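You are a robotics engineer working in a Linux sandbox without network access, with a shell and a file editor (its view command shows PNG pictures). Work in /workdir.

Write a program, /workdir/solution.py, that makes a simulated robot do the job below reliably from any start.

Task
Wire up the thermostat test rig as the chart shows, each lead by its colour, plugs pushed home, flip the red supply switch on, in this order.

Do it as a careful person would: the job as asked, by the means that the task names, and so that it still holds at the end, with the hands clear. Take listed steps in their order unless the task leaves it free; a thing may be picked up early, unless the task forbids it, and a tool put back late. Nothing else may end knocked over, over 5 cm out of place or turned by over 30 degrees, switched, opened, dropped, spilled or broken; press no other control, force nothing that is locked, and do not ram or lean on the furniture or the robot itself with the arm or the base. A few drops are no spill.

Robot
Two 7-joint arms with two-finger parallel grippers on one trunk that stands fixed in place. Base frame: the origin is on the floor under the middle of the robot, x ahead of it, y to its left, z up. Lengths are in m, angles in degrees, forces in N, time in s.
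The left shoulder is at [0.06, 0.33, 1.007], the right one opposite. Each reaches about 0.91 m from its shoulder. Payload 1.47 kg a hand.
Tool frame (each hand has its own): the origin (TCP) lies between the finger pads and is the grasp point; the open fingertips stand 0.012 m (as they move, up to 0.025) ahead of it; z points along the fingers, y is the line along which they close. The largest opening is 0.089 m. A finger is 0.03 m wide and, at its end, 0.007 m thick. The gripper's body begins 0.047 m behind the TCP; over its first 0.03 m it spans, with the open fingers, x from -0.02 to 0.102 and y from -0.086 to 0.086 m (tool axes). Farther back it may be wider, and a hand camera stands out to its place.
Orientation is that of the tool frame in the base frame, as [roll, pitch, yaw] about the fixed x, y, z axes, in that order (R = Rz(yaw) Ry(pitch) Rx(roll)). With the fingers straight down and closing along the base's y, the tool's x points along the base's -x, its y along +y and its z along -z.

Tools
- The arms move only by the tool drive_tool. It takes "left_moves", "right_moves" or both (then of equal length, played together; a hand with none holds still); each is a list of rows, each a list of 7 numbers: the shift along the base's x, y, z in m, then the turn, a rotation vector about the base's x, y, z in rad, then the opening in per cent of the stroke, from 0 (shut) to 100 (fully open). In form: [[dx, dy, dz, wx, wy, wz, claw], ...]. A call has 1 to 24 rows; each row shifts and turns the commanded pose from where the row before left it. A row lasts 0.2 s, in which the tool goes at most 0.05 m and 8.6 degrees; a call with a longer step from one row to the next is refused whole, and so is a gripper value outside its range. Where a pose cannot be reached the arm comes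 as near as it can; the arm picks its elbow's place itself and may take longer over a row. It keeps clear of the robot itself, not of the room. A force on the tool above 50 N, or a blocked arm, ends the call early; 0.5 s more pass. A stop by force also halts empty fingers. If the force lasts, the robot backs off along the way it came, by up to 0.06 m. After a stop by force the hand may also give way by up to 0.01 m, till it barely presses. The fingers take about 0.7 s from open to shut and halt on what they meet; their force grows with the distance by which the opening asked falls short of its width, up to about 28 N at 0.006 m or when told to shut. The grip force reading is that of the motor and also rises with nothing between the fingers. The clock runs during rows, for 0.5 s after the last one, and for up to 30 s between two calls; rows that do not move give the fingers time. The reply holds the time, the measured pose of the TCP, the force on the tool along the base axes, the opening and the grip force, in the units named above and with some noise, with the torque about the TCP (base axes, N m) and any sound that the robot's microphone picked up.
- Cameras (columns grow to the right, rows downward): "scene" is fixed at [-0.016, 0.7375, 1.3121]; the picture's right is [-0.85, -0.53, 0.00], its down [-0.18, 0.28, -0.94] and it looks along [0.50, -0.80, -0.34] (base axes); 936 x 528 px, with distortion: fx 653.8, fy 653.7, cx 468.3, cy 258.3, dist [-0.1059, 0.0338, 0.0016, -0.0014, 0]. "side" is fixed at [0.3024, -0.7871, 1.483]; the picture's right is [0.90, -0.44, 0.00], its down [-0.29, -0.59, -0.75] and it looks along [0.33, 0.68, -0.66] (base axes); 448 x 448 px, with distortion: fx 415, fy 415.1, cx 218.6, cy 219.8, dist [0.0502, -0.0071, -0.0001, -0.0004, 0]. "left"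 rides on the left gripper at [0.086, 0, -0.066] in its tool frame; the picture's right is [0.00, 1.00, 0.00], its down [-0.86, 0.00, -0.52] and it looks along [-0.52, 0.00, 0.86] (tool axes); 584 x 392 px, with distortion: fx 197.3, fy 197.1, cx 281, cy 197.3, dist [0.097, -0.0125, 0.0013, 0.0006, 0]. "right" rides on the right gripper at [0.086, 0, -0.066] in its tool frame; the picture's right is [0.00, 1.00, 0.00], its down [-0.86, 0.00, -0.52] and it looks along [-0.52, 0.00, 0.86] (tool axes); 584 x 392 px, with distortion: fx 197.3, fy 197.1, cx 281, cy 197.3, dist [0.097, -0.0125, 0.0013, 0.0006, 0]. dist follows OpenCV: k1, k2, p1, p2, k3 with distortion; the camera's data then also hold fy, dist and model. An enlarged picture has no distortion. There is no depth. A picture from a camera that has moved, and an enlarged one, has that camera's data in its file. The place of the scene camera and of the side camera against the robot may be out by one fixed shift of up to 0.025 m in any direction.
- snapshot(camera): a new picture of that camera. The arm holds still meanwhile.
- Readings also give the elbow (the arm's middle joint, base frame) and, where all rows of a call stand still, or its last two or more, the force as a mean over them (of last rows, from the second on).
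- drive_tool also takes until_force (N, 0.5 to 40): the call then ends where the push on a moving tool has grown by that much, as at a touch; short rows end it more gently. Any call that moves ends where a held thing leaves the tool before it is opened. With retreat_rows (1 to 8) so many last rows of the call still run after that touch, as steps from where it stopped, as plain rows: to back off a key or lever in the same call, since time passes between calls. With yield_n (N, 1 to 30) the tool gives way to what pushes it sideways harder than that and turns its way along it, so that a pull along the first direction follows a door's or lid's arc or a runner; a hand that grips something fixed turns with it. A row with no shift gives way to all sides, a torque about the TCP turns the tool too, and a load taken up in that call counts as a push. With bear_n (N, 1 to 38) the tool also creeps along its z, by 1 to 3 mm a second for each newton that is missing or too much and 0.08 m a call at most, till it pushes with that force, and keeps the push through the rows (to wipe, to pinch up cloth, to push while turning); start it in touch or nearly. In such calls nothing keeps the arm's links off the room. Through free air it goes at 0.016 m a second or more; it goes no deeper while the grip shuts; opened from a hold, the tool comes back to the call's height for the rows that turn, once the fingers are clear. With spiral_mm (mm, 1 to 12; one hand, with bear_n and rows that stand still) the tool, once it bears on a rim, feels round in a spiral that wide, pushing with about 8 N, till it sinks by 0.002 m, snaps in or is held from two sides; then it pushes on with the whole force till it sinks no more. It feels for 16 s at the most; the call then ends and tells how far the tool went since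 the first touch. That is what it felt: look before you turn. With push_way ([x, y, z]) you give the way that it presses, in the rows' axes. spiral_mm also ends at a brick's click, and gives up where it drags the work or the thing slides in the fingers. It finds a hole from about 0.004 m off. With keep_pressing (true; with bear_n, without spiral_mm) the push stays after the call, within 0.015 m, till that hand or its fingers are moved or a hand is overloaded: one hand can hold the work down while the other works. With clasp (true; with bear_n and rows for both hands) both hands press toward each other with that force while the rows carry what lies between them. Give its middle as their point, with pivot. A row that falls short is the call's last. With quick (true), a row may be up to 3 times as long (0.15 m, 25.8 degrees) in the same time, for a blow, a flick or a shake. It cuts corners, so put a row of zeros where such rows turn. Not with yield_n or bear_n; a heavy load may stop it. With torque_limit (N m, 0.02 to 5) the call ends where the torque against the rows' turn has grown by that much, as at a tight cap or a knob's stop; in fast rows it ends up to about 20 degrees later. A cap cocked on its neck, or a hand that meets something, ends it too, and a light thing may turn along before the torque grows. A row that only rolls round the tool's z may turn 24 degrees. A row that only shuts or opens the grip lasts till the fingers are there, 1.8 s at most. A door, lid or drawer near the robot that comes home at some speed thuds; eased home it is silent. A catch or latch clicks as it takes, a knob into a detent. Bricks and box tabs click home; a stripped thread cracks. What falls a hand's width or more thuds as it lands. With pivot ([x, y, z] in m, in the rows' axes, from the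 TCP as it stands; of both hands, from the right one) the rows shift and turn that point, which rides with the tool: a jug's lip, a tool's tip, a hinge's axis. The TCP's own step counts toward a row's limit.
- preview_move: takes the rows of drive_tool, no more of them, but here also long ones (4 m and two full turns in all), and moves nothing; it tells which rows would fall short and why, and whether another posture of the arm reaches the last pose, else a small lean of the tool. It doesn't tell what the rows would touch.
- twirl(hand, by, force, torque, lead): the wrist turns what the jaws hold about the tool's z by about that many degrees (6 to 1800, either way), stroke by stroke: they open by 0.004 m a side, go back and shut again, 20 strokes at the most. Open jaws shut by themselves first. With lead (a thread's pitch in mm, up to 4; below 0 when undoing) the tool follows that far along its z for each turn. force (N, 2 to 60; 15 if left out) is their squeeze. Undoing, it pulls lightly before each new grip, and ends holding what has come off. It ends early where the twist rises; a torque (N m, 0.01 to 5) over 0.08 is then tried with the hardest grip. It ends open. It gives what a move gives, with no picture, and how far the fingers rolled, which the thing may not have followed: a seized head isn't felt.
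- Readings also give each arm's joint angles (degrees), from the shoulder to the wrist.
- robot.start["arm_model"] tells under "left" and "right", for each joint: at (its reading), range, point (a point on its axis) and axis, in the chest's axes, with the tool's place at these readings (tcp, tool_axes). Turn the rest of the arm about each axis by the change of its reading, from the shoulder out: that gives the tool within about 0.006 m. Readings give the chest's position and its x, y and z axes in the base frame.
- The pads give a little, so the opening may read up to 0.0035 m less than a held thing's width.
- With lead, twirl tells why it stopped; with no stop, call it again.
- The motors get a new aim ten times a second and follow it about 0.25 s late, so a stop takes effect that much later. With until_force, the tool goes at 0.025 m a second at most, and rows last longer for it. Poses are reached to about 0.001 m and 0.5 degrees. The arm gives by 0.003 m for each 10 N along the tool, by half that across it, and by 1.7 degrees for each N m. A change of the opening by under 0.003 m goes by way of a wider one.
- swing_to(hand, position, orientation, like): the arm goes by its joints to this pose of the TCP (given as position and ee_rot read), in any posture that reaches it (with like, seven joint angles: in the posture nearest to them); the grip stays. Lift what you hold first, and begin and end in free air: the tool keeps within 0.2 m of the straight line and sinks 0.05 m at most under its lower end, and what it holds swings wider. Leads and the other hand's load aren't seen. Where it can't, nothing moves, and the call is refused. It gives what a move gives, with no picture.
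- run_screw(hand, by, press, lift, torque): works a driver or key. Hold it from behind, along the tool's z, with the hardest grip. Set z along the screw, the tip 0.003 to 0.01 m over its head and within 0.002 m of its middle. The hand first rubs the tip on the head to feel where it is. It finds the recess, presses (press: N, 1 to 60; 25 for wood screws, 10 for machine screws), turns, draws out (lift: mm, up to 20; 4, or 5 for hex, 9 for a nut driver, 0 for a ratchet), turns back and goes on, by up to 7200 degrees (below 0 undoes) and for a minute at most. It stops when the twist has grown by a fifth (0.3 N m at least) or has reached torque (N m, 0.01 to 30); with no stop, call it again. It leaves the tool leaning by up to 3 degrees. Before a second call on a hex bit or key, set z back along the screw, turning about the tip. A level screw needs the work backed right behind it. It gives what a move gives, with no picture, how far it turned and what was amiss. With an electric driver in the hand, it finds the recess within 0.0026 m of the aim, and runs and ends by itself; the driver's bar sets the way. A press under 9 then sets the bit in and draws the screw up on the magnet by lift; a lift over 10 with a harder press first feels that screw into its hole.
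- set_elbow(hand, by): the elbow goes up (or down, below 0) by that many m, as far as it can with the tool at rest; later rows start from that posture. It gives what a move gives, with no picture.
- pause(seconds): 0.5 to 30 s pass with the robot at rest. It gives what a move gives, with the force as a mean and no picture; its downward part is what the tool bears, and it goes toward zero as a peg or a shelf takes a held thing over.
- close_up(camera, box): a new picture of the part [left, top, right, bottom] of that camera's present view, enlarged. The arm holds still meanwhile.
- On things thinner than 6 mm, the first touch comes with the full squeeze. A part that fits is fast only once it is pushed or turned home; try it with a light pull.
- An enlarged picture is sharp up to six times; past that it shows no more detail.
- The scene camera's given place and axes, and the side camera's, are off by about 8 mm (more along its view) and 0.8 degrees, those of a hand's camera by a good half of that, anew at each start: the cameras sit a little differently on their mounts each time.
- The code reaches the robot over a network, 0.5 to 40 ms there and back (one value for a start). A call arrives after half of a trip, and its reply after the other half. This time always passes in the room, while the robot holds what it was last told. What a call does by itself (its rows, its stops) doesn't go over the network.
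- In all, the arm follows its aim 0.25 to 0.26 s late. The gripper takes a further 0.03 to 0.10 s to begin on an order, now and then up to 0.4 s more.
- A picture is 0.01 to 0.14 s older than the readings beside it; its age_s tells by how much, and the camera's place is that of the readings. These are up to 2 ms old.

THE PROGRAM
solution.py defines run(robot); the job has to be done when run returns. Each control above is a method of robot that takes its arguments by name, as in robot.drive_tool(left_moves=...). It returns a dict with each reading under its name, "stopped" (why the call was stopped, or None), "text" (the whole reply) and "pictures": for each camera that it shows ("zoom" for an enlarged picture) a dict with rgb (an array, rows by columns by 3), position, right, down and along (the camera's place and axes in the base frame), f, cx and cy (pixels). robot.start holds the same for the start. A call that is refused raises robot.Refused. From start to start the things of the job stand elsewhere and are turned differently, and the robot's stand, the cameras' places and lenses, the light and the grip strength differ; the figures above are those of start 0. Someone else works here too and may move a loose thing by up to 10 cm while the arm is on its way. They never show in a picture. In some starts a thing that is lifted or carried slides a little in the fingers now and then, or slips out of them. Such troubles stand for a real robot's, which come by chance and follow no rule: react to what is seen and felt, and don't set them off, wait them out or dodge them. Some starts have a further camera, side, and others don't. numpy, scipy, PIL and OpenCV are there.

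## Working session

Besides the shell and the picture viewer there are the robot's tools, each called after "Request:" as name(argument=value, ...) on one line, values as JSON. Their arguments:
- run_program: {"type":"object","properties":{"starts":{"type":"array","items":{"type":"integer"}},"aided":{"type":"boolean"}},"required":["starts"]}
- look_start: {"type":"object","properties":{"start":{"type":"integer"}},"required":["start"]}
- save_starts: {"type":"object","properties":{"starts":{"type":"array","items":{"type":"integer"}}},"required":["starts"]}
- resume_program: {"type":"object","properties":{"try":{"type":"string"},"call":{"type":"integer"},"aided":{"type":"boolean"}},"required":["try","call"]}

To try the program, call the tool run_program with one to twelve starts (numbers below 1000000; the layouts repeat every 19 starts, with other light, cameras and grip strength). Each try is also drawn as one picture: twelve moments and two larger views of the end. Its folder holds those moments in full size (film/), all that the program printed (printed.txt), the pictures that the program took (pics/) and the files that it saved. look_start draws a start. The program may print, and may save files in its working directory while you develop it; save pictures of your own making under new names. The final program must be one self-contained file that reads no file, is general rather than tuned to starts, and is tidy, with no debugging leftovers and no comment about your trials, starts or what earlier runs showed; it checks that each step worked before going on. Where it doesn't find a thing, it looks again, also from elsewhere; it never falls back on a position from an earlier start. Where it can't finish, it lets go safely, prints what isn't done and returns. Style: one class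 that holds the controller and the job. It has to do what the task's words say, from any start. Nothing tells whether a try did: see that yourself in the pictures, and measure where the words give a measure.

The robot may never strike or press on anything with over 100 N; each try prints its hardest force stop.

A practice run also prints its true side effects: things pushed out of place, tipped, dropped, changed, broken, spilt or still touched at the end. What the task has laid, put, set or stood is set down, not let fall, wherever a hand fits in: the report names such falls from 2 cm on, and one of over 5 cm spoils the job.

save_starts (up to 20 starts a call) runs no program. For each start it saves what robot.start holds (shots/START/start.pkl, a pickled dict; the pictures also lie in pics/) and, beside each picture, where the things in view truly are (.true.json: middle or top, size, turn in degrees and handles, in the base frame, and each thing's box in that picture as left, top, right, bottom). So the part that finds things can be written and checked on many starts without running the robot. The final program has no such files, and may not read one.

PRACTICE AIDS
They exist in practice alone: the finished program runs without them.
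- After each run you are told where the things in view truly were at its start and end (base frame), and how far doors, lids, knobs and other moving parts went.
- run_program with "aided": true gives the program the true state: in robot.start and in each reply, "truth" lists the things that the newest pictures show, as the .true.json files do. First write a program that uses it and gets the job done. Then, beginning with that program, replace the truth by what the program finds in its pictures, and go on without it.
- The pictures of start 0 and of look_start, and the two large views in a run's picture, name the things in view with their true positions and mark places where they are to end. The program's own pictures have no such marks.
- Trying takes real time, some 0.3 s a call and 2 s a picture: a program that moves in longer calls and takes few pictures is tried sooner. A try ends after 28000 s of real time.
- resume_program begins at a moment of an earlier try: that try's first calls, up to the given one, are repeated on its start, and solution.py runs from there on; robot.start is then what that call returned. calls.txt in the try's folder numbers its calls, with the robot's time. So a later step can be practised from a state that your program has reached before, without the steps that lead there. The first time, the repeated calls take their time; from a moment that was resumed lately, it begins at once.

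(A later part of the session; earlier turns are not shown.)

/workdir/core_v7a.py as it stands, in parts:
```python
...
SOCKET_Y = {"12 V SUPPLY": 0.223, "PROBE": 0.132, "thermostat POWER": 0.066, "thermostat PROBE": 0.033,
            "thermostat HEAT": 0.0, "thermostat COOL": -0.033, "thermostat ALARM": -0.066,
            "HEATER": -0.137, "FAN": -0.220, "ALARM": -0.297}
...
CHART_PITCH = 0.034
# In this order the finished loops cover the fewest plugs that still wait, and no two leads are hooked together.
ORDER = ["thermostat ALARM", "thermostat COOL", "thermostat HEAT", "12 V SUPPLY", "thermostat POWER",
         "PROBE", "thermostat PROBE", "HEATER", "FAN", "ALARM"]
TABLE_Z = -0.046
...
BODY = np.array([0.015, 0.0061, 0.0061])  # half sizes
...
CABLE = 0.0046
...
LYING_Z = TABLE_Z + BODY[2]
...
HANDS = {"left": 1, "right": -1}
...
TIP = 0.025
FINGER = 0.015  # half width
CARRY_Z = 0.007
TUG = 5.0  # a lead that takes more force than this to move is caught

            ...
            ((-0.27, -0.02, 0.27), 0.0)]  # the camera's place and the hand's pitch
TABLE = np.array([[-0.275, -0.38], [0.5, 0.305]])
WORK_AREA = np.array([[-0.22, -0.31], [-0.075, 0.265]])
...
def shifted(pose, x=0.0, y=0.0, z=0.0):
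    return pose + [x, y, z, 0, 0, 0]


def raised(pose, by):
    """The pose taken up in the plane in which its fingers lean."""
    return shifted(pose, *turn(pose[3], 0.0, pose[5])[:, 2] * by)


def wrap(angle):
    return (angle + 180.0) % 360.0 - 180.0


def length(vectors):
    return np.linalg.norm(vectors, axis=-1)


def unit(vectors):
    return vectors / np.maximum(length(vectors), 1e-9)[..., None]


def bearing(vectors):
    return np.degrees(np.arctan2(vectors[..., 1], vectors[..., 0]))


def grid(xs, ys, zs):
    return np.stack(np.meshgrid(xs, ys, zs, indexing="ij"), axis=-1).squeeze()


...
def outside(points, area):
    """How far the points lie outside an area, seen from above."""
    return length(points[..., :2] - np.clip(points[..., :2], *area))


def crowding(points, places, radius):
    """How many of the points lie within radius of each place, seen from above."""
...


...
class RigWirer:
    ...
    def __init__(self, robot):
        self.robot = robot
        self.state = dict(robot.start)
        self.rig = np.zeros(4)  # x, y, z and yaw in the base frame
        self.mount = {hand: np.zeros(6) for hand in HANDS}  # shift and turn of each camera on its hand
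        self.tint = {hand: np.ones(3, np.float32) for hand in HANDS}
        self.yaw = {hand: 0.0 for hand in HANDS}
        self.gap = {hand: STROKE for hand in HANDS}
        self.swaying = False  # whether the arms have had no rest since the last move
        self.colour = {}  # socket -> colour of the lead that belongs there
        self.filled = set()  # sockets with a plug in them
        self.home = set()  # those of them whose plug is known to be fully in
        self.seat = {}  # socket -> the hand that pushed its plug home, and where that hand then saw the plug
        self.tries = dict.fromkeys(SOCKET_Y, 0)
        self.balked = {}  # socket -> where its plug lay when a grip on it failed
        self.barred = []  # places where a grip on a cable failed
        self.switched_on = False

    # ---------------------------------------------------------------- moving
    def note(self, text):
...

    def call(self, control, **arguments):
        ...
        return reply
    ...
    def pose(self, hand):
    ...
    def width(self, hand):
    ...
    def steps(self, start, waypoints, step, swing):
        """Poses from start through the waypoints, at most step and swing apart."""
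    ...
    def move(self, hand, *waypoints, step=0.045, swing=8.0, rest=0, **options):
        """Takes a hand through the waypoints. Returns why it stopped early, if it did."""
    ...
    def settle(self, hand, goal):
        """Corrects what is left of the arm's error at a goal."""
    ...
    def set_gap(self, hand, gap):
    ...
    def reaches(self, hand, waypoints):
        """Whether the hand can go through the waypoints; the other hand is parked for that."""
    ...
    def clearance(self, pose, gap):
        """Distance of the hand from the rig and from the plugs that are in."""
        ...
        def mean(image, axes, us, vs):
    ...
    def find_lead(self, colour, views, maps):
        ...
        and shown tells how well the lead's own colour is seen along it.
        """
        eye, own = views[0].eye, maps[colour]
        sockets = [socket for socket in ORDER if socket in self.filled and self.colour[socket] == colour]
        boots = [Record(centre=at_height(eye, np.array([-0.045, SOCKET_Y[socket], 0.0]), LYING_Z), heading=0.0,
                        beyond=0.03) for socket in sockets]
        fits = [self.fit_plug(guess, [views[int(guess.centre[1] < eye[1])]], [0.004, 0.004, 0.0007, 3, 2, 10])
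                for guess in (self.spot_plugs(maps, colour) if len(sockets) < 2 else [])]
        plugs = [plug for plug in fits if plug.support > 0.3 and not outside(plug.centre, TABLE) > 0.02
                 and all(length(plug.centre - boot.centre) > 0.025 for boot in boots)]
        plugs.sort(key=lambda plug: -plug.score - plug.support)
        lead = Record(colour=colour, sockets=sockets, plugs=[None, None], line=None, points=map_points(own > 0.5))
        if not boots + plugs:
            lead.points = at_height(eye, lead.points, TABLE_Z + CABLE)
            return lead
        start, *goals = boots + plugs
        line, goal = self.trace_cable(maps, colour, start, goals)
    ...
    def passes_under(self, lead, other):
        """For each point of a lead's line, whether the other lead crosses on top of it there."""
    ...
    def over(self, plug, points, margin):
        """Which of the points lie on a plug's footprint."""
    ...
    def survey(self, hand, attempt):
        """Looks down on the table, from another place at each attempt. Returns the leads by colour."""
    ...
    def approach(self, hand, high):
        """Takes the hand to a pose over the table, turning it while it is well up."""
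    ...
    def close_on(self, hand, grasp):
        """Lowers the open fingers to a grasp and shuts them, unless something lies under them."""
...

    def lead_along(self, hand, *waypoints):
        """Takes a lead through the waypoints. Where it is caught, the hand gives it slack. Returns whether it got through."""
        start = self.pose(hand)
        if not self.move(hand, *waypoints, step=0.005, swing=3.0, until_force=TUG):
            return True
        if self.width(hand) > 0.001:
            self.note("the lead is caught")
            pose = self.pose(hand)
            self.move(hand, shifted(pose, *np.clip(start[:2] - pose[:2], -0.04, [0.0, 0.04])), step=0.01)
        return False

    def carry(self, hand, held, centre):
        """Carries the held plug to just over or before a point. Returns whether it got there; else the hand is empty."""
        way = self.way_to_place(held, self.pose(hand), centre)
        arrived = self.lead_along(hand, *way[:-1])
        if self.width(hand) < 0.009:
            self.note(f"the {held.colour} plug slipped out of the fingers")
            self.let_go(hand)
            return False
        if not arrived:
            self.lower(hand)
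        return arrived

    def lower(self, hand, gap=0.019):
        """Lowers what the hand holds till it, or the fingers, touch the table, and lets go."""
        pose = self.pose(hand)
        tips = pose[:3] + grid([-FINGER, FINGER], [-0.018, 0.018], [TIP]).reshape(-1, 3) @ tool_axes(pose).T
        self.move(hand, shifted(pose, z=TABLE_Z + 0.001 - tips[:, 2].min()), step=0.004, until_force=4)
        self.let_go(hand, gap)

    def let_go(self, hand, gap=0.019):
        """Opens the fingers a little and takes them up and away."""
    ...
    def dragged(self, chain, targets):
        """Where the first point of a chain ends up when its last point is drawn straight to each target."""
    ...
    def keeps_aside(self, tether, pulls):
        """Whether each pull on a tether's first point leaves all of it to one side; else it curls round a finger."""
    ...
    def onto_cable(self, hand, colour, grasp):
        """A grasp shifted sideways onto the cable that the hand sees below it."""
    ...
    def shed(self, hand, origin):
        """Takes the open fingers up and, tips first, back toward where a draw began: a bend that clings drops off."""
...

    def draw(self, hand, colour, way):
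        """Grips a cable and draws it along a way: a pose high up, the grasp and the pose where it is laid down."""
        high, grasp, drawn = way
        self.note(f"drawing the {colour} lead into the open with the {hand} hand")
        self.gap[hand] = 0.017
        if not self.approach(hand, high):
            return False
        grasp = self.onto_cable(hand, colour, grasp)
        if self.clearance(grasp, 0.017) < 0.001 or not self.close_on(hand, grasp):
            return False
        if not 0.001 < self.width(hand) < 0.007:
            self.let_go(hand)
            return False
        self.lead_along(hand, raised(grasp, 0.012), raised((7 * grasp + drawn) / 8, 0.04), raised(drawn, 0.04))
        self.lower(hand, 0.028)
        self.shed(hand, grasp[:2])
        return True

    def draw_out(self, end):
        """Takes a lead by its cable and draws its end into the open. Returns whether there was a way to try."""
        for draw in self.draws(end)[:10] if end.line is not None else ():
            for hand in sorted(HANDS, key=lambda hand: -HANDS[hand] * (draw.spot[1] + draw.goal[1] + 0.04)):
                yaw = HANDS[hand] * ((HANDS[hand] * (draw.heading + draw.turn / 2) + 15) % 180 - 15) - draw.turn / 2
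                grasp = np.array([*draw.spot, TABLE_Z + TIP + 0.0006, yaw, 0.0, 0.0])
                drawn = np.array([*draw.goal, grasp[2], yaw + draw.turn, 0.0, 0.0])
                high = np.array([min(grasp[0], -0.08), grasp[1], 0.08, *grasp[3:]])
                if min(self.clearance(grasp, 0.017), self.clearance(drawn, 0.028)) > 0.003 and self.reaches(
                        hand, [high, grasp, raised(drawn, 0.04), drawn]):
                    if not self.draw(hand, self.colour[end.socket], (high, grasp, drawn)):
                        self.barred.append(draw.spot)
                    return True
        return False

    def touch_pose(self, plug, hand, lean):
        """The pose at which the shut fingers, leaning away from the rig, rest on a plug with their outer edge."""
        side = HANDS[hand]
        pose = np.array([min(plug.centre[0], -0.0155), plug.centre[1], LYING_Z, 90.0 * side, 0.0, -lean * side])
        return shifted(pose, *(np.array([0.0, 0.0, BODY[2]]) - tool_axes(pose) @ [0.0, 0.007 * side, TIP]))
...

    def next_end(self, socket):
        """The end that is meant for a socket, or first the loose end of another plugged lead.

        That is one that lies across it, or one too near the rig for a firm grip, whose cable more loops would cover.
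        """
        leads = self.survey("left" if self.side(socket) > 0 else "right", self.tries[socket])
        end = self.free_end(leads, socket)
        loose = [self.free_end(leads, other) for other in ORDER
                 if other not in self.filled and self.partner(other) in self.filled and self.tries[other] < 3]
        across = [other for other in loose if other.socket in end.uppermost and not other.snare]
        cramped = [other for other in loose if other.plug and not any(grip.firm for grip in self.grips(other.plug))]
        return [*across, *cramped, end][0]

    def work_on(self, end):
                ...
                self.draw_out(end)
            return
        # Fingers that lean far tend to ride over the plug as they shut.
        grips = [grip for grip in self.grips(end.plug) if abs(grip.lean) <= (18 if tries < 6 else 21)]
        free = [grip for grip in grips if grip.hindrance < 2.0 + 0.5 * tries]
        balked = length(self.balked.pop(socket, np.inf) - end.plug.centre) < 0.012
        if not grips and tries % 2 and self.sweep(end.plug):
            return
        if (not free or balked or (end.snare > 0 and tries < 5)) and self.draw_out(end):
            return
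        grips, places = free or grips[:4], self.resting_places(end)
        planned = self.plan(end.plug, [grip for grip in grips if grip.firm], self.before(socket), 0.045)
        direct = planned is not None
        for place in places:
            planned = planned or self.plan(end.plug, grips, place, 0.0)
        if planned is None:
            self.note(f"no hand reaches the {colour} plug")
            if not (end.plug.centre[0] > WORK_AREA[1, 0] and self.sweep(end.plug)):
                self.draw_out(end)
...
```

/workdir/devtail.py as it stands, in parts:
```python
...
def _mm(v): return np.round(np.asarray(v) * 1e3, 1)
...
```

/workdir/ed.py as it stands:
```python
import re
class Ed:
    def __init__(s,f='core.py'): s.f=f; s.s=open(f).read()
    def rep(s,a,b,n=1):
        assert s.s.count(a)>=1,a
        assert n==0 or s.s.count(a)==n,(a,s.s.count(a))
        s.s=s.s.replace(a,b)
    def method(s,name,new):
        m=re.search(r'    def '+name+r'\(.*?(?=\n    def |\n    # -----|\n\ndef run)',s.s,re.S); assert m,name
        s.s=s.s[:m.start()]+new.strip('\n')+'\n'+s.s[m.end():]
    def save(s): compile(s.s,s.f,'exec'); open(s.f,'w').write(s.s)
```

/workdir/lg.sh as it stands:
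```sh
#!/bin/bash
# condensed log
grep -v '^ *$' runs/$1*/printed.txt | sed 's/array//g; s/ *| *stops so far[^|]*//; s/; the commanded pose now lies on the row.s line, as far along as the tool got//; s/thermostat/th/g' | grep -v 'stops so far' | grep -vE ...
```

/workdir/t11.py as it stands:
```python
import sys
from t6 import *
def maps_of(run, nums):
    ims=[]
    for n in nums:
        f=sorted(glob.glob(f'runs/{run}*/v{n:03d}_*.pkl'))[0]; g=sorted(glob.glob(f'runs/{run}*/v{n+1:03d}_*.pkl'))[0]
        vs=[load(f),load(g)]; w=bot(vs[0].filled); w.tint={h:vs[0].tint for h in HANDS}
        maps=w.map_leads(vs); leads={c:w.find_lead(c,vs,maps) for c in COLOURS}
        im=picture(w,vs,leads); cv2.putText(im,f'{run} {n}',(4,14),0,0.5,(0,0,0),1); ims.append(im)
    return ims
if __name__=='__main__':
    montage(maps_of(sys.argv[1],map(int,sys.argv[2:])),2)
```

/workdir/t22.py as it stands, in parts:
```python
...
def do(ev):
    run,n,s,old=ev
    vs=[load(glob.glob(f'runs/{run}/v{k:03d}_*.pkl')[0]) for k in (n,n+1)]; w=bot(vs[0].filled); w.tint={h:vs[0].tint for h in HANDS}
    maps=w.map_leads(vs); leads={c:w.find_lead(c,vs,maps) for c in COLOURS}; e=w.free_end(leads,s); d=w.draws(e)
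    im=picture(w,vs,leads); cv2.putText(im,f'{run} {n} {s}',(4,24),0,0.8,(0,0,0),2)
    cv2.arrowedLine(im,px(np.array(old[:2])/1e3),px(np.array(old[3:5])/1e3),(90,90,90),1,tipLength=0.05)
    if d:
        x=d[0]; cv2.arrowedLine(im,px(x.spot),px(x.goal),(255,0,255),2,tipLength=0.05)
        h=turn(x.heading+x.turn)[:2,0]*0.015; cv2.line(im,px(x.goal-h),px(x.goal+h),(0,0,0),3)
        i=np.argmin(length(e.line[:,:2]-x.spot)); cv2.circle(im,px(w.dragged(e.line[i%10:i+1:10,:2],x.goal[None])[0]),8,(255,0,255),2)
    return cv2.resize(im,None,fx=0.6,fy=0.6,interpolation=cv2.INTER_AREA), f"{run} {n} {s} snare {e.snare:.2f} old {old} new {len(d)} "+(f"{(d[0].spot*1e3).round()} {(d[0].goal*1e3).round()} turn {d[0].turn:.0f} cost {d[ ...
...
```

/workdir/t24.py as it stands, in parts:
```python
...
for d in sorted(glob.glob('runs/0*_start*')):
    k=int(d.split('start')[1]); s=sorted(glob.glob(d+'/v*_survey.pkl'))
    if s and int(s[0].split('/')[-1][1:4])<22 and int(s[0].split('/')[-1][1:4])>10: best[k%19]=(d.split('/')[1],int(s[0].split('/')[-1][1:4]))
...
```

```bash
cd /workdir; cat > /tmp/code.txt <<'E'
def experiment(d=d):
    hand='right'
    d.yaw[hand]=-60.0 if False else d.pose(hand)[3]
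    def say(t): print(t, _mm(d.pose(hand)[:3]), 'tip', round(1e3*(d.pose(hand)[2]-TIP-TABLE_Z),2), 'F', d.state[hand+'_ft_force'], 'w', d.width(hand))
    p=d.pose(hand); say('start')
    for k,(x,y) in enumerate([(-0.11,-0.33),(-0.23,-0.25),(-0.02-0.05,-0.31)]):
        g=np.array([x,y,TABLE_Z+TIP+0.0006,p[3],0,0])
        d.gap[hand]=0.017
        d.move(hand,raised(g,0.05)); d.move(hand,raised(g,0.016)); d.settle(hand,raised(g,0.016)); say('above')
        print(d.move(hand,g,step=0.002,until_force=4)); say('down')
        d.call('pause',seconds=0.6); say('pause')
        d.set_gap(hand,0.0); say('shut')
        d.call('pause',seconds=0.6); say('pause')
        d.move(hand,raised(g,0.006)); d.set_gap(hand,0.017)
        for z in (0.004,0.003,0.002,0.001,0.0,-0.001,-0.002):
            d.move(hand,raised(g,z),rest=3); say(f'plain {z}')
        d.move(hand,raised(g,0.05))
d.run=experiment
E
python3 mk.py 025_start147 30 "$(cat /tmp/code.txt)"; grep -n -A6 'drawing the blue' runs/025_start147/printed.txt | head -12
```

```text
152 224.8 s close_up
 ['thermostat ALARM', 'thermostat COOL']
37:[ 220.9 s] drawing the blue lead into the open with the right hand
38-    cable shift [0. 0.]
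39-      >> 231.5 close_on stopped in row 8 (right hand): FORCE; the commanded pose now lies on the row's line, as far along as the tool got
40-    closed True width 0.0001 off [-0.2 -0.3  3.7] [-0.1 -0.2 -0.2] F [1.2, 0.5, 0.2] grip 22.7
41-  survey v031 t=242.0 try 0: r L444 (-89,-286,-77) (-129,147,102); o L444 (-135,-187,-86) (-61,243,82); g L444 (-192,-284,-59); b L426 (-10,-346,-50); w L450 (-245,-288,-86) (-241,150,82)
42-    end for FAN snare 0.0 [] plug (array([ -10.3, -345.8]), 1.23, 0.9)
43-    grips 0 least hindrance None
```

Request:
resume_program(try="025_start147", call=152)

```text
start 147: the program ran to its end; ended at 297 s after 57 calls; force stops 0; side effects: none; picture: runs/026_start147/film.png
truly, at the start (base frame, m): red lead middle [0.58, -0.211, 0.745]; red plug middle [0.549, 0.003, 0.746], turned 120.0 degrees; red plug middle [0.587, -0.43, 0.746], turned -176.0 degrees; white lead middle [0.437, -0.213, 0.743]; white plug middle [0.439, 0.009, 0.746], turned 103.0 degrees; white plug middle [0.434, -0.436, 0.746], turned 95.0 degrees; orange lead middle [0.586, -0.119, 0.743]; orange plug middle [0.616, 0.091, 0.746], turned 43.0 degrees; orange plug middle [0.545, -0.332, 0.746], turned 168.0 degrees; blue lead middle [0.624, -0.127, 0.744]; blue plug middle [0.573, 0.084, 0.746], turned 140.0 degrees; blue plug middle [0.633, -0.346, 0.746], turned 126.0 degrees; green lead middle [0.492, -0.118, 0.743]; green plug middle [0.5, 0.102, 0.746], turned 107.0 degrees; green plug middle [0.482, -0.338, 0.746], turned 96.0 degrees; red supply switch middle [0.709, 0.078, 0.825], turned to -12.0 degrees (shut -12.0, open 12.0)
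truly, at the end (base frame, m): red lead middle [0.579, -0.211, 0.745]; red plug middle [0.549, 0.003, 0.746], turned 111.0 degrees; red plug middle [0.586, -0.43, 0.746], turned -155.0 degrees; white lead middle [0.424, -0.213, 0.743]; white plug middle [0.438, 0.008, 0.746], turned 111.0 degrees; white plug middle [0.437, -0.434, 0.746], turned -76.0 degrees; orange lead middle [0.583, -0.118, 0.743]; orange plug middle [0.618, 0.096, 0.746], turned 39.0 degrees; orange plug middle [0.545, -0.332, 0.746], turned -166.0 degrees; blue lead middle [0.591, -0.309, 0.754]; blue plug middle [0.665, -0.178, 0.786], turned 173.0 degrees; blue plug middle [0.673, -0.495, 0.746], turned 51.0 degrees; green lead middle [0.496, -0.264, 0.753]; green plug middle [0.665, -0.211, 0.786], turned -160.0 degrees; green plug middle [0.481, -0.429, 0.746], turned 13.0 degrees; red supply switch middle [0.709, 0.078, 0.825], turned to -12.0 degrees (shut -12.0, open 12.0)
truly, parts that move: red supply switch turns from -12 (shut) to 12 (open) degrees: -12 at the start, -12 to -12 on the way, -12 at the end
                                                                                                                                                                                                                                                                                                                                                                                                                                                                                                                                                                                                                                                                                                                                                                                                                                                                                                                                                                                                                                                                                                                                                                                                                                                                                                                                       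                                                                                                                                                                                                                                                                                                                                                                                                                                                                                                                                                                                                                                                                                                                                                                                                                                                                                                                                                                                                                                                                                                                                                                                     
RESULT home 2 switch False tries [0, 0, 0, 0, 0, 0, 0, 0, 0, 0] pics 0
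```

```bash
cd /workdir; grep -v '^ *$' runs/026_start147/printed.txt | cut -c1-150
```

```text
start [ -81. -254.   79.] tip 100.03 F [-0.3, -0.1, -1.0] w 0.0172
above [-109.8 -330.    -4.8] tip 16.23 F [-0.1, -0.2, -0.3] w 0.0172
None
down [-108.9 -329.1  -20.6] tip 0.43 F [-0.2, 1.1, 0.1] w 0.0172
pause [-109.1 -329.   -20.6] tip 0.43 F [-0.2, 0.2, -0.6] w 0.0172
shut [-109.  -329.   -20.6] tip 0.43 F [-0.5, -0.5, -0.2] w 0.0
pause [-109.  -329.   -20.6] tip 0.43 F [-0.8, 0.6, -0.6] w 0.0
plain 0.004 [-109.9 -329.2  -17. ] tip 4.03 F [1.0, -0.4, -1.1] w 0.017
plain 0.003 [-109.4 -330.4  -16.7] tip 4.33 F [0.3, 0.3, -0.2] w 0.017
plain 0.002 [-110.7 -329.9  -18.3] tip 2.73 F [0.3, -0.3, -0.2] w 0.017
plain 0.001 [-109.6 -329.8  -19.8] tip 1.23 F [-0.1, -0.1, -0.4] w 0.017
plain 0.0 [-109.4 -330.1  -20.6] tip 0.43 F [0.4, 0.2, -0.2] w 0.017
plain -0.001 [-110.2 -329.9  -20.9] tip 0.13 F [0.4, 0.0, 1.8] w 0.017
plain -0.002 [-110.2 -329.9  -21. ] tip 0.03 F [-0.9, -0.4, 4.6] w 0.017
above [-230.4 -249.6   -4.7] tip 16.33 F [0.2, -0.6, 0.3] w 0.017
      >> 256.6 experiment stopped in row 8 (right hand): FORCE; the commanded pose now lies on the row's line, as far along as the tool got
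stopped in row 8 (right hand): the force on the tool changed by as much as was asked; the commanded pose now lies on the row's line, as far along as t
down [-228.8 -250.7  -16.2] tip 4.83 F [-0.8, -0.8, 2.1] w 0.017
pause [-228.9 -250.7  -16.2] tip 4.83 F [-0.9, -0.5, 0.6] w 0.017
shut [-229.9 -250.2  -16.9] tip 4.13 F [-0.6, -0.4, 1.8] w 0.0
pause [-229.9 -250.2  -16.8] tip 4.23 F [-0.8, 0.1, 1.0] w 0.0
plain 0.004 [-229.9 -250.2  -16.4] tip 4.63 F [0.2, 0.5, 0.7] w 0.0167
plain 0.003 [-229.8 -250.2  -16.9] tip 4.13 F [0.0, -0.6, 3.0] w 0.0167
plain 0.002 [-229.7 -250.3  -17. ] tip 4.03 F [-0.1, -1.3, 5.1] w 0.0167
plain 0.001 [-229.5 -250.3  -17.4] tip 3.63 F [-3.3, -0.3, 11.9] w 0.0173
plain 0.0 [-229.4 -250.2  -17.6] tip 3.43 F [-5.0, 0.1, 16.9] w 0.0173
plain -0.001 [-229.6 -250.3  -17.7] tip 3.33 F [-4.3, -0.3, 24.3] w 0.0177
plain -0.002 [-229. -250.  -18.] tip 3.03 F [-8.4, 0.0, 32.6] w 0.0183
above [ -70.3 -310.5   -4.4] tip 16.63 F [-0.3, 0.3, 0.8] w 0.0169
None
down [ -70.1 -309.2  -20.6] tip 0.43 F [-0.4, -0.2, 0.5] w 0.0169
pause [ -70.4 -309.   -20.6] tip 0.43 F [-0.3, 0.7, 0.2] w 0.0169
shut [ -70.5 -309.1  -20.6] tip 0.43 F [0.3, 1.8, -0.4] w 0.0001
pause [ -70.5 -309.1  -20.6] tip 0.43 F [0.2, -0.3, 0.2] w 0.0001
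plain 0.004 [ -70.1 -310.8  -16.4] tip 4.63 F [-0.4, 1.2, 0.3] w 0.0168
plain 0.003 [ -69.7 -309.8  -17.2] tip 3.83 F [0.7, 0.1, -0.1] w 0.0168
plain 0.002 [ -70.  -310.1  -18.6] tip 2.43 F [-0.1, 0.4, -0.9] w 0.0168
plain 0.001 [ -69.9 -310.1  -19.8] tip 1.23 F [-0.1, 0.3, 0.5] w 0.0168
plain 0.0 [ -70.8 -309.6  -20.4] tip 0.63 F [0.4, 0.1, 0.2] w 0.0168
plain -0.001 [ -69.7 -310.2  -20.8] tip 0.23 F [0.7, 0.4, 1.0] w 0.0168
plain -0.002 [ -68.7 -310.4  -20.6] tip 0.43 F [0.7, 0.8, 3.0] w 0.0168
RESULT home 2 switch False tries [0, 0, 0, 0, 0, 0, 0, 0, 0, 0] pics 0
```

```bash
cd /workdir; ls runs/025_start97 | grep survey | awk 'NR%2' | sed 's/_survey.pkl//' | tr '\n' ' '; X='mouth|chart|check_hold|_seating|closed True|push |FORCE|cable shift|stops so|is home|rig \[|shed|plan|_exam|grips|out of reach|lower'; ./lg.sh 025_start97 "$X" 150 | sed -n '/t=7[0-9][0-9]/,/t=12[0-9][0-9]/p' | head -50
```

```text
v016 v022 v028 v032 v038 v044 v050 v054 v058 v062 v068 v074 v078 v082 v086 v090 v097 v103 v113 v117 v121 v129 v133 v137 v141 v149 v153 v157 v161 v169 v173 v177 v181   survey v086 t=745.4 try 2: r L444 ; o L444 ; g L414 ; b L444 (-200,-202,49); w L414 
    end for th PROBE snare 0.0 [] plug None
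[ 745.4 s] the white plug for th PROBE is not in sight
    draws 12 [(([-256.9,  220.5]), -4, ([-75., 265.]), -28, 1.2), (([-246.9,  219.1]), -9, ([-111.2,   46.9]), 13, 1.4)]
[ 745.4 s] drawing the white lead into the open with the right hand
[ 766.6 s] the lead is caught
  survey v093 t=802.4 try 3: r L432 ; o L438 ; g L306 (-282,-41,142); b L432 (-200,-202,51); w L414 
    end for th PROBE snare 0.0 [] plug None
[ 802.4 s] the white plug for th PROBE is not in sight
    draws 13 [(([-232.6,  232.2]), -21, ([-75., 265.]), -14, 1.1), (([-242.1,  235.9]), -21, ([-75., 265.]), -14, 1.2)]
[ 802.4 s] drawing the white lead into the open with the right hand
  survey v097 t=840.8 try 4: r L426 ; o L438 ; g L414 ; b L438 (-200,-202,49); w L426 (-252,286,-167)
    end for th PROBE snare 0.0 [] plug (([-251.8,  286.1]), 1.29, 0.57)
[ 840.8 s] taking the white plug for th PROBE with the right hand
  survey v107 t=926.2 try 3: r L432 ; o L438 ; g L306 (-282,-41,145); b L438 (-200,-202,51); w L438 
    end for FAN snare 0.0 [] plug (([-200.4, -202.2]), 1.36, 0.87)
[ 934.0 s] taking the blue plug for FAN with the right hand
  survey v113 t=985.2 try 1: r L408 ; o L420 ; g L414 ; b L420 ; w L414 
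    end for ALARM snare 0.0 [] plug None
[ 985.2 s] the green plug for ALARM is not in sight
    draws 12 [(([-220.6,  -70.8]), -21, ([ -93.1, -210.9]), 35, 0.9), (([-238.8,  -62.1]), -26, ([-111.2, -210.9]), 36, 1.0)]
[ 985.2 s] drawing the green lead into the open with the right hand
  survey v117 t=1025.2 try 2: r L438 ; o L444 ; g L318 (-290,-163,177); b L438 ; w L450 
    end for ALARM snare 0.0 [] plug (([-290.4, -163.4]), 0.79, 0.3)
[1031.0 s] taking the green plug for ALARM with the right hand
[1038.4 s] the green plug does not lie as it seemed to
  survey v125 t=1070.4 try 3: r L432 ; o L444 ; g L414 ; b L438 ; w L438 
    end for ALARM snare 0.0 [] plug None
[1070.4 s] the green plug for ALARM is not in sight
    draws 14 [(([-241.3, -166.3]), 7, ([ -93.1, -250.5]), 19, 0.8), (([-261.5, -168.1]), 3, ([-111.2, -270.3]), 17, 0.8)]
[1077.9 s] drawing the green lead into the open with the right hand
  survey v129 t=1116.4 try 4: r L426 ; o L438 ; g L414 ; b L432 ; w L438 
    end for ALARM snare 0.0 [] plug None
[1116.4 s] the green plug for ALARM is not in sight
    draws 14 [(([-222.4, -171.1]), 9, ([ -75. , -250.5]), 21, 0.8), (([-232.5, -172.3]), 6, ([ -93.1, -250.5]), 21, 0.8)]
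[1122.1 s] drawing the green lead into the open with the right hand
  survey v133 t=1158.9 try 5: r L408 ; o L420 ; g L336 (-279,-138,79); b L420 ; w L414 
    end for ALARM snare 0.0 [] plug (([-278.9, -138.2]), 0.76, 0.52)
[1164.2 s] taking the green plug for ALARM with the right hand
[1175.4 s] the green plug does not lie as it seemed to
  survey v137 t=1188.2 try 6: r L438 ; o L444 ; g L414 ; b L438 ; w L450 
    end for ALARM snare 0.0 [] plug None
[1188.2 s] the green plug for ALARM is not in sight
    draws 14 [(([-223.3, -169.8]), 10, ([ -93.1, -250.5]), 16, 0.7), (([-233.2, -171.5]), 8, ([ -93.1, -250.5]), 19, 0.8)]
[1194.0 s] drawing the green lead into the open with the right hand
  survey v145 t=1250.9 try 7: r L432 ; o L444 ; g L414 ; b L438 ; w L438 
```

```bash
cd /workdir; python3 t11.py 025_start97 74 78 86 97 113 117 129 133
```

```text
(no output)
```

View /workdir/view/a.png

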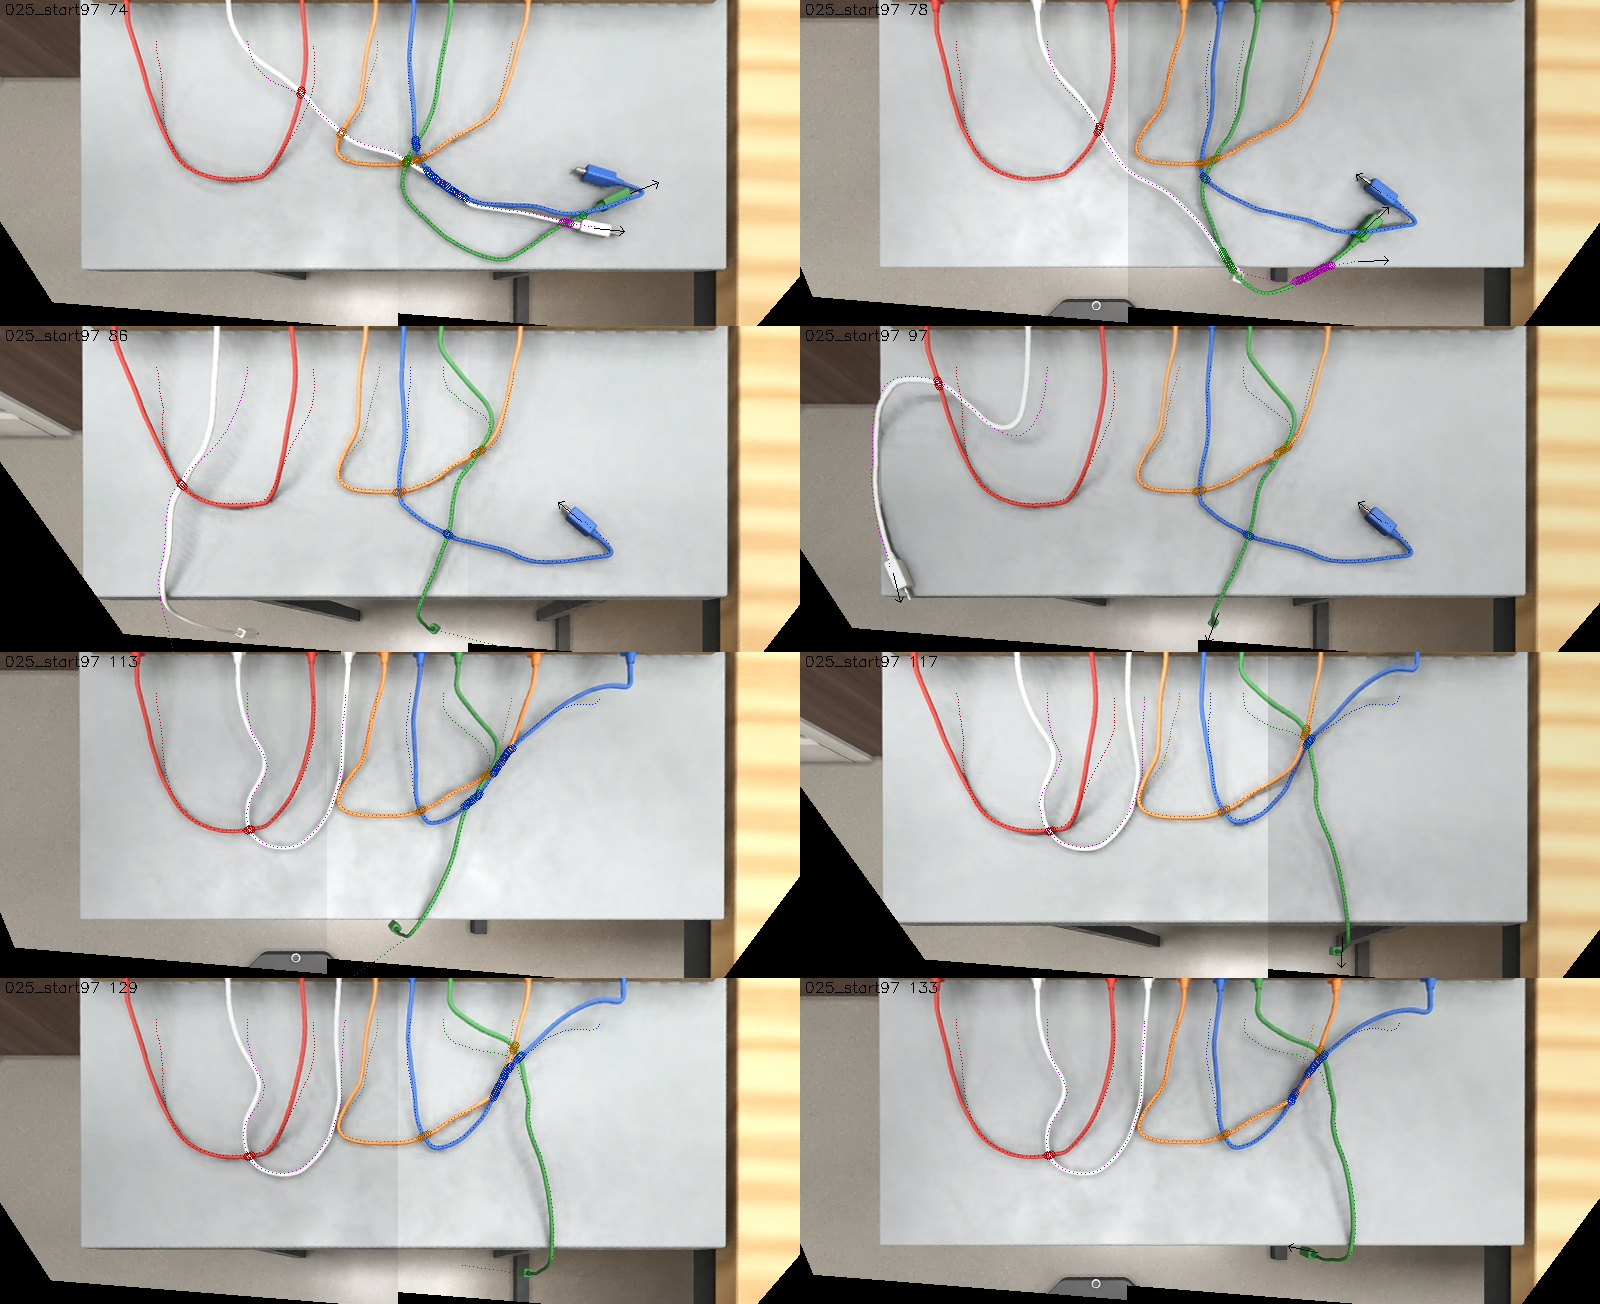

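```bash
cd /workdir; cat > e7.py <<'E'
from ed import Ed
e=Ed()
e.rep('''# In this order the finished loops cover the fewest plugs that still wait, and no two leads are hooked together.
ORDER = ["thermostat ALARM", "thermostat COOL", "thermostat HEAT", "12 V SUPPLY", "thermostat POWER",
         "PROBE", "thermostat PROBE", "HEATER", "FAN", "ALARM"]''',
'''# In this order few plugs get covered while they wait, and no loose end lies on a lead that has to be drawn out.
ORDER = ["thermostat ALARM", "thermostat COOL", "thermostat HEAT", "HEATER", "FAN", "ALARM",
         "12 V SUPPLY", "thermostat POWER", "PROBE", "thermostat PROBE"]''')
e.rep('''        self.barred = []  # places where a grip on a cable failed
''','''        self.barred = []  # places where a grip on a cable failed
        self.caught = set()  # colours of the leads that were caught when last moved
''')
e.rep("if plug.support > 0.3 and not outside(plug.centre, TABLE) > 0.02","if plug.support > 0.3 and outside(plug.centre, TABLE) < 0.003")
e.rep("TABLE = np.array([[-0.275, -0.38], [0.5, 0.305]])","TABLE = np.array([[-0.275, -0.39], [0.5, 0.305]])")
e.rep("TUG = 5.0  #","CABLE_GAP = 0.015\nTUG = 5.0  #")
e.method('free_end','''
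    def astray(self, socket, points):
        """How far the points lie to the side of the stretch between a socket and the plugged end of its lead."""
        partner, side = self.partner(socket), self.side(socket)
        beyond = side * (points[:, 1] - SOCKET_Y[socket])
        return np.maximum(beyond, side * (SOCKET_Y[partner] - points[:, 1])) if partner in self.filled else beyond

    def free_end(self, leads, socket):
        """The end of a lead that is meant for a socket.

        It has the plug (None if it is not seen), the cable's line from there on, and the points and lines of all
        else. snare tells how far along that line it is last held down by a plugged lead, out of its way to the
        socket; uppermost are the sockets of loose ends that lie across it there.
        """
        lead, side = leads[self.colour[socket]], self.side(socket)
        others = [other for other in leads.values() if other is not lead]
        end = Record(socket=socket, plug=None, line=lead.line, snare=0.0, uppermost=[], tied=bool(lead.sockets),
                     clutter=np.vstack([other.points for other in others]),
                     strands=[other.line for other in others if other.line is not None])
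        if lead.line is None:
            return end
        way = -1 if lead.sockets or side * (lead.line[-1, 1] - lead.line[0, 1]) > 0 else 1
        end.line, end.shown, end.plug = lead.line[::way], lead.shown[::way], lead.plugs[::way][0]
        astray = self.astray(socket, end.line) > 0.04
        for other in others:
            if other.sockets:
                held = np.flatnonzero(astray & self.passes_under(lead, other)[::way])
                if lead.colour in self.caught:  # any crossing may be the one that holds it
                    held = np.flatnonzero(cKDTree(other.track).query(lead.track[::way][:110])[0] < 0.0035)
                end.snare = max(end.snare, 0.002 * held.max(initial=0))
                if other.plugs[1] and (length(end.line[held] - other.plugs[1].centre) < 0.12).any():
                    end.uppermost.append(self.partner(other.sockets[0]))
        if end.plug:
            local = (lead.points - end.plug.centre) @ turn(end.plug.heading)
            own_loop = (np.abs(local[:, 1]) > 0.0115) & (local[:, 0] > -0.028)
            around = np.vstack([end.clutter, lead.points[own_loop]])
            around = around[length(around - end.plug.centre) < 0.09]
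            on_top = self.over(end.plug, around, -0.001)
            around[on_top, 2] = np.maximum(around[on_top, 2], LYING_Z + BODY[2] + CABLE)
            end.plug.around = around
        return end
''')
e.method('lead_along','''
    def lead_along(self, hand, *waypoints):
        """Takes a lead through the waypoints. Returns whether it got through.

        A lead that pulls twice at the same place is caught; the hand then gives it slack.
        """
        poses, stop = np.array(self.steps(self.pose(hand), waypoints, 0.005, 3.0)), -np.inf
        first = 1
        while self.move(hand, *poses[first:], step=0.007, swing=4.0, until_force=TUG):
            if self.width(hand) < 0.001:
                return False
            here = np.argmin(length((poses - self.pose(hand)) * [1, 1, 1, 0.001, 0.001, 0.001]))
            if here < stop + 5:
                self.note("the lead is caught")
                self.move(hand, *poses[max(here - 8, min(here, 4)):here + 1][::-1])
                return False
            stop, first = here, max(here - 2, min(here + 1, 2))
            self.move(hand, poses[first])
        return True
''')
e.rep('''        if not arrived:
            self.lower(hand)
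''','''        if not arrived:
            self.caught.add(held.colour)
            self.lower(hand)
''')
e.rep('''        self.move(hand, shifted(pose, z=TABLE_Z + 0.001 - tips[:, 2].min()), step=0.004, until_force=4)
''','''        low = shifted(pose, z=TABLE_Z + 0.001 - tips[:, 2].min())
        if pose[2] < low[2] + 0.02 or not self.move(hand, shifted(low, z=0.016), step=0.004, until_force=4):
            self.move(hand, low, step=0.0015, until_force=4)
''')
e.method('draws','''
    def cable_spots(self, end):
        """The points of a lead's line at which its cable can be gripped: their number, heading and a cost."""
        for i in range(25, len(end.line) - 25, 5):
            spot, chord = end.line[i], end.line[i + 8] - end.line[i - 8]
            if (spot[2] > TABLE_Z + 0.014 or length(chord) < 0.029 or 0.002 * i < end.snare + 0.02
                    or end.shown[i - 3:i + 4].mean() < 0.5 or outside(spot, WORK_AREA) > 0.045
                    or any(length(spot[:2] - place) < 0.025 for place in self.barred)):
                continue
            strands = np.vstack([*end.strands, end.line[:i - 25], end.line[i + 25:]])
            off_points, off_strands = (np.abs((points - spot) @ turn(bearing(chord)))[:, :2].max(axis=1)
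                                       for points in (end.clutter, strands))
            under_fingers = np.sum(off_points < FINGER + 0.002) / 25.0 + 2.5 * (off_strands < FINGER + 0.003).any()
            yield i, bearing(chord), under_fingers

    def draws(self, end):
        """Ways to bring a lead's end into the open, the best first.

        Each has the spot at which the cable is taken, its heading there, the goal to which it is drawn, the apex
        of the way there and the turn by which the fingers stay in the middle of its bend.
        """
        line, found = end.line[:, :2].copy(), []
        edge = np.flatnonzero(outside(line[:130], TABLE) > 0.003).max(initial=0) * (end.plug is None)
        line[:edge] = line[edge] + np.outer(np.arange(edge, 0, -1), 0.002 * unit(line[edge] - line[edge + 10]))
        targets = grid(*(np.linspace(*WORK_AREA[:, i], count) for i, count in enumerate((9, 30))), [0])
        targets = targets.reshape(-1, 3)[:, :2]
        high = end.clutter[end.clutter[:, 2] > TABLE_Z + 0.03][::8, :2]
        links, tethers = length(np.diff(end.line, axis=0)), line[-1] - targets
        for i, heading, spot_cost in self.cable_spots(end):
            spot, along = line[i], turn(heading)[:2, 0]
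            pulls, slack = targets - spot, links[i:].sum() - length(tethers)
            usable = (unit(pulls) @ along > 0.1) & (length(pulls) > 0.03) & self.keeps_aside(line[i::5], pulls)
            if end.tied:  # the cable needs room to turn back to its socket
                usable &= (slack > 0.025 + 0.02 * length(unit(tethers) - along)) & (length(tethers) > 0.09)
            if not usable.any():
                continue
            goals, pulls = targets[usable], pulls[usable]
            plugs = self.dragged(line[i % 10:i + 1:10], goals)
            share = np.clip((high - spot) @ pulls.T / length(pulls) ** 2, 0, 1)
            in_way = (length(high[:, None] - spot - share[..., None] * pulls) < 0.02).any(axis=0)
            astray = np.maximum(self.astray(end.socket, plugs), 0)
            cost = (spot_cost + crowding(end.clutter, plugs, 0.023) / 60.0 + crowding(end.clutter, goals, 0.025) / 200.0
                    + 6.0 * in_way + 3.0 * length(pulls) + 100 * outside(plugs, WORK_AREA) + 30 * astray * (end.snare > 0)
                    + 80 * np.maximum(end.snare + 0.04 - length(plugs - line[0]), 0) + 6.0 * slack[usable] * end.tied)
            goal = goals[cost.argmin()]
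            apex = np.array([*(7 * spot + goal) / 8, 0.02])
            if edge:  # an end that hangs off the table is hoisted over its edge
                apex[:2] = WORK_AREA[1, 0] - 0.01, (goal[1] + 2 * (line[-1, 1] if end.tied else spot[1])) / 3
                headroom = (links[i:].sum() - 0.02) ** 2 - length(apex[:2] - line[-1]) ** 2 * end.tied
                apex[2] = np.sqrt(np.clip(headroom, 0.02 ** 2, 0.16 ** 2))
            middle = bearing(unit(line[-1] - goal) + unit(goal - line[i - 20]))
            found.append(Record(cost=cost.min(), spot=spot, heading=heading, goal=goal, apex=apex,
                                turn=wrap(middle - heading)))
        return sorted(found, key=lambda draw: draw.cost)
''')
e.method('draw','''
    def draw(self, hand, colour, way):
        """Grips a cable and draws it along a way: a pose high up, the grasp, the apex and where it is laid down."""
        high, grasp, apex, drawn = way
        self.note(f"drawing the {colour} lead into the open with the {hand} hand")
        self.gap[hand] = CABLE_GAP
        if not self.approach(hand, high):
            return False
        grasp = self.onto_cable(hand, colour, grasp)
        if self.clearance(grasp, CABLE_GAP) < 0.001 or not self.close_on(hand, grasp):
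            return False
        if not 0.001 < self.width(hand) < 0.007:
            self.let_go(hand)
            return False
        through = self.lead_along(hand, raised(grasp, 0.012), apex, raised(drawn, 0.04))
        self.lower(hand, 0.028)
        self.shed(hand, grasp[:2])
        return through
''')
e.method('draw_out','''
    def draw_out(self, end):
        """Takes a lead by its cable and draws its end into the open. Returns whether there was a way to try."""
        for draw in self.draws(end)[:10] if end.line is not None else ():
            for hand in sorted(HANDS, key=lambda hand: -HANDS[hand] * (draw.spot[1] + draw.goal[1] + 0.04)):
                yaw = HANDS[hand] * ((HANDS[hand] * (draw.heading + draw.turn / 2) + 15) % 180 - 15) - draw.turn / 2
                grasp = np.array([*draw.spot, TABLE_Z + TIP + 0.0006, yaw, 0.0, 0.0])
                apex = np.array([*draw.apex, yaw + draw.turn / 8, 0.0, 0.0])
                drawn = np.array([*draw.goal, grasp[2], yaw + draw.turn, 0.0, 0.0])
                high = np.array([min(grasp[0], -0.08), grasp[1], 0.08, *grasp[3:]])
                if min(self.clearance(grasp, CABLE_GAP), self.clearance(drawn, 0.028)) > 0.003 and self.reaches(
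                        hand, [high, grasp, apex, raised(drawn, 0.04), drawn]):
                    if self.draw(hand, self.colour[end.socket], (high, grasp, apex, drawn)):
                        self.caught.discard(self.colour[end.socket])
                    else:
                        self.barred.append(draw.spot)
                    return True
        return False
''')
e.method('next_end','''
    def next_end(self, socket):
        """The end that is meant for a socket, or first the loose end of a plugged lead that lies across it."""
        leads = self.survey("left" if self.side(socket) > 0 else "right", self.tries[socket])
        end = self.free_end(leads, socket)
        across = [self.free_end(leads, other) for other in end.uppermost if self.tries[other] < 4]
        return next((other for other in across if not other.snare), end)
''')
e.rep('''        if (not free or balked or (end.snare > 0 and tries < 5)) and self.draw_out(end):
            return
''','''        snared = colour in self.caught or (end.snare > 0 and tries < 5)
        if (not free or balked or snared) and self.draw_out(end):
            return
        self.caught.discard(colour)
''')
e.save()
E
python3 e7.py; python3 t22.py '025*' | tail
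```

```text
025_start147 110 HEATER snare 0.33 old [-207.0, 125.2, 30.0, -111.2, 245.2] new 0 NONE
51
```

```bash
cd /workdir; python3 - <<'E'
import cv2
a=cv2.imread('view/a.png'); print(a.shape); h=a.shape[0]//13
cv2.imwrite('view/a1.png',a[:7*h]); cv2.imwrite('view/a2.png',a[7*h:])
E
```

```text
(2548, 1920, 3)
```

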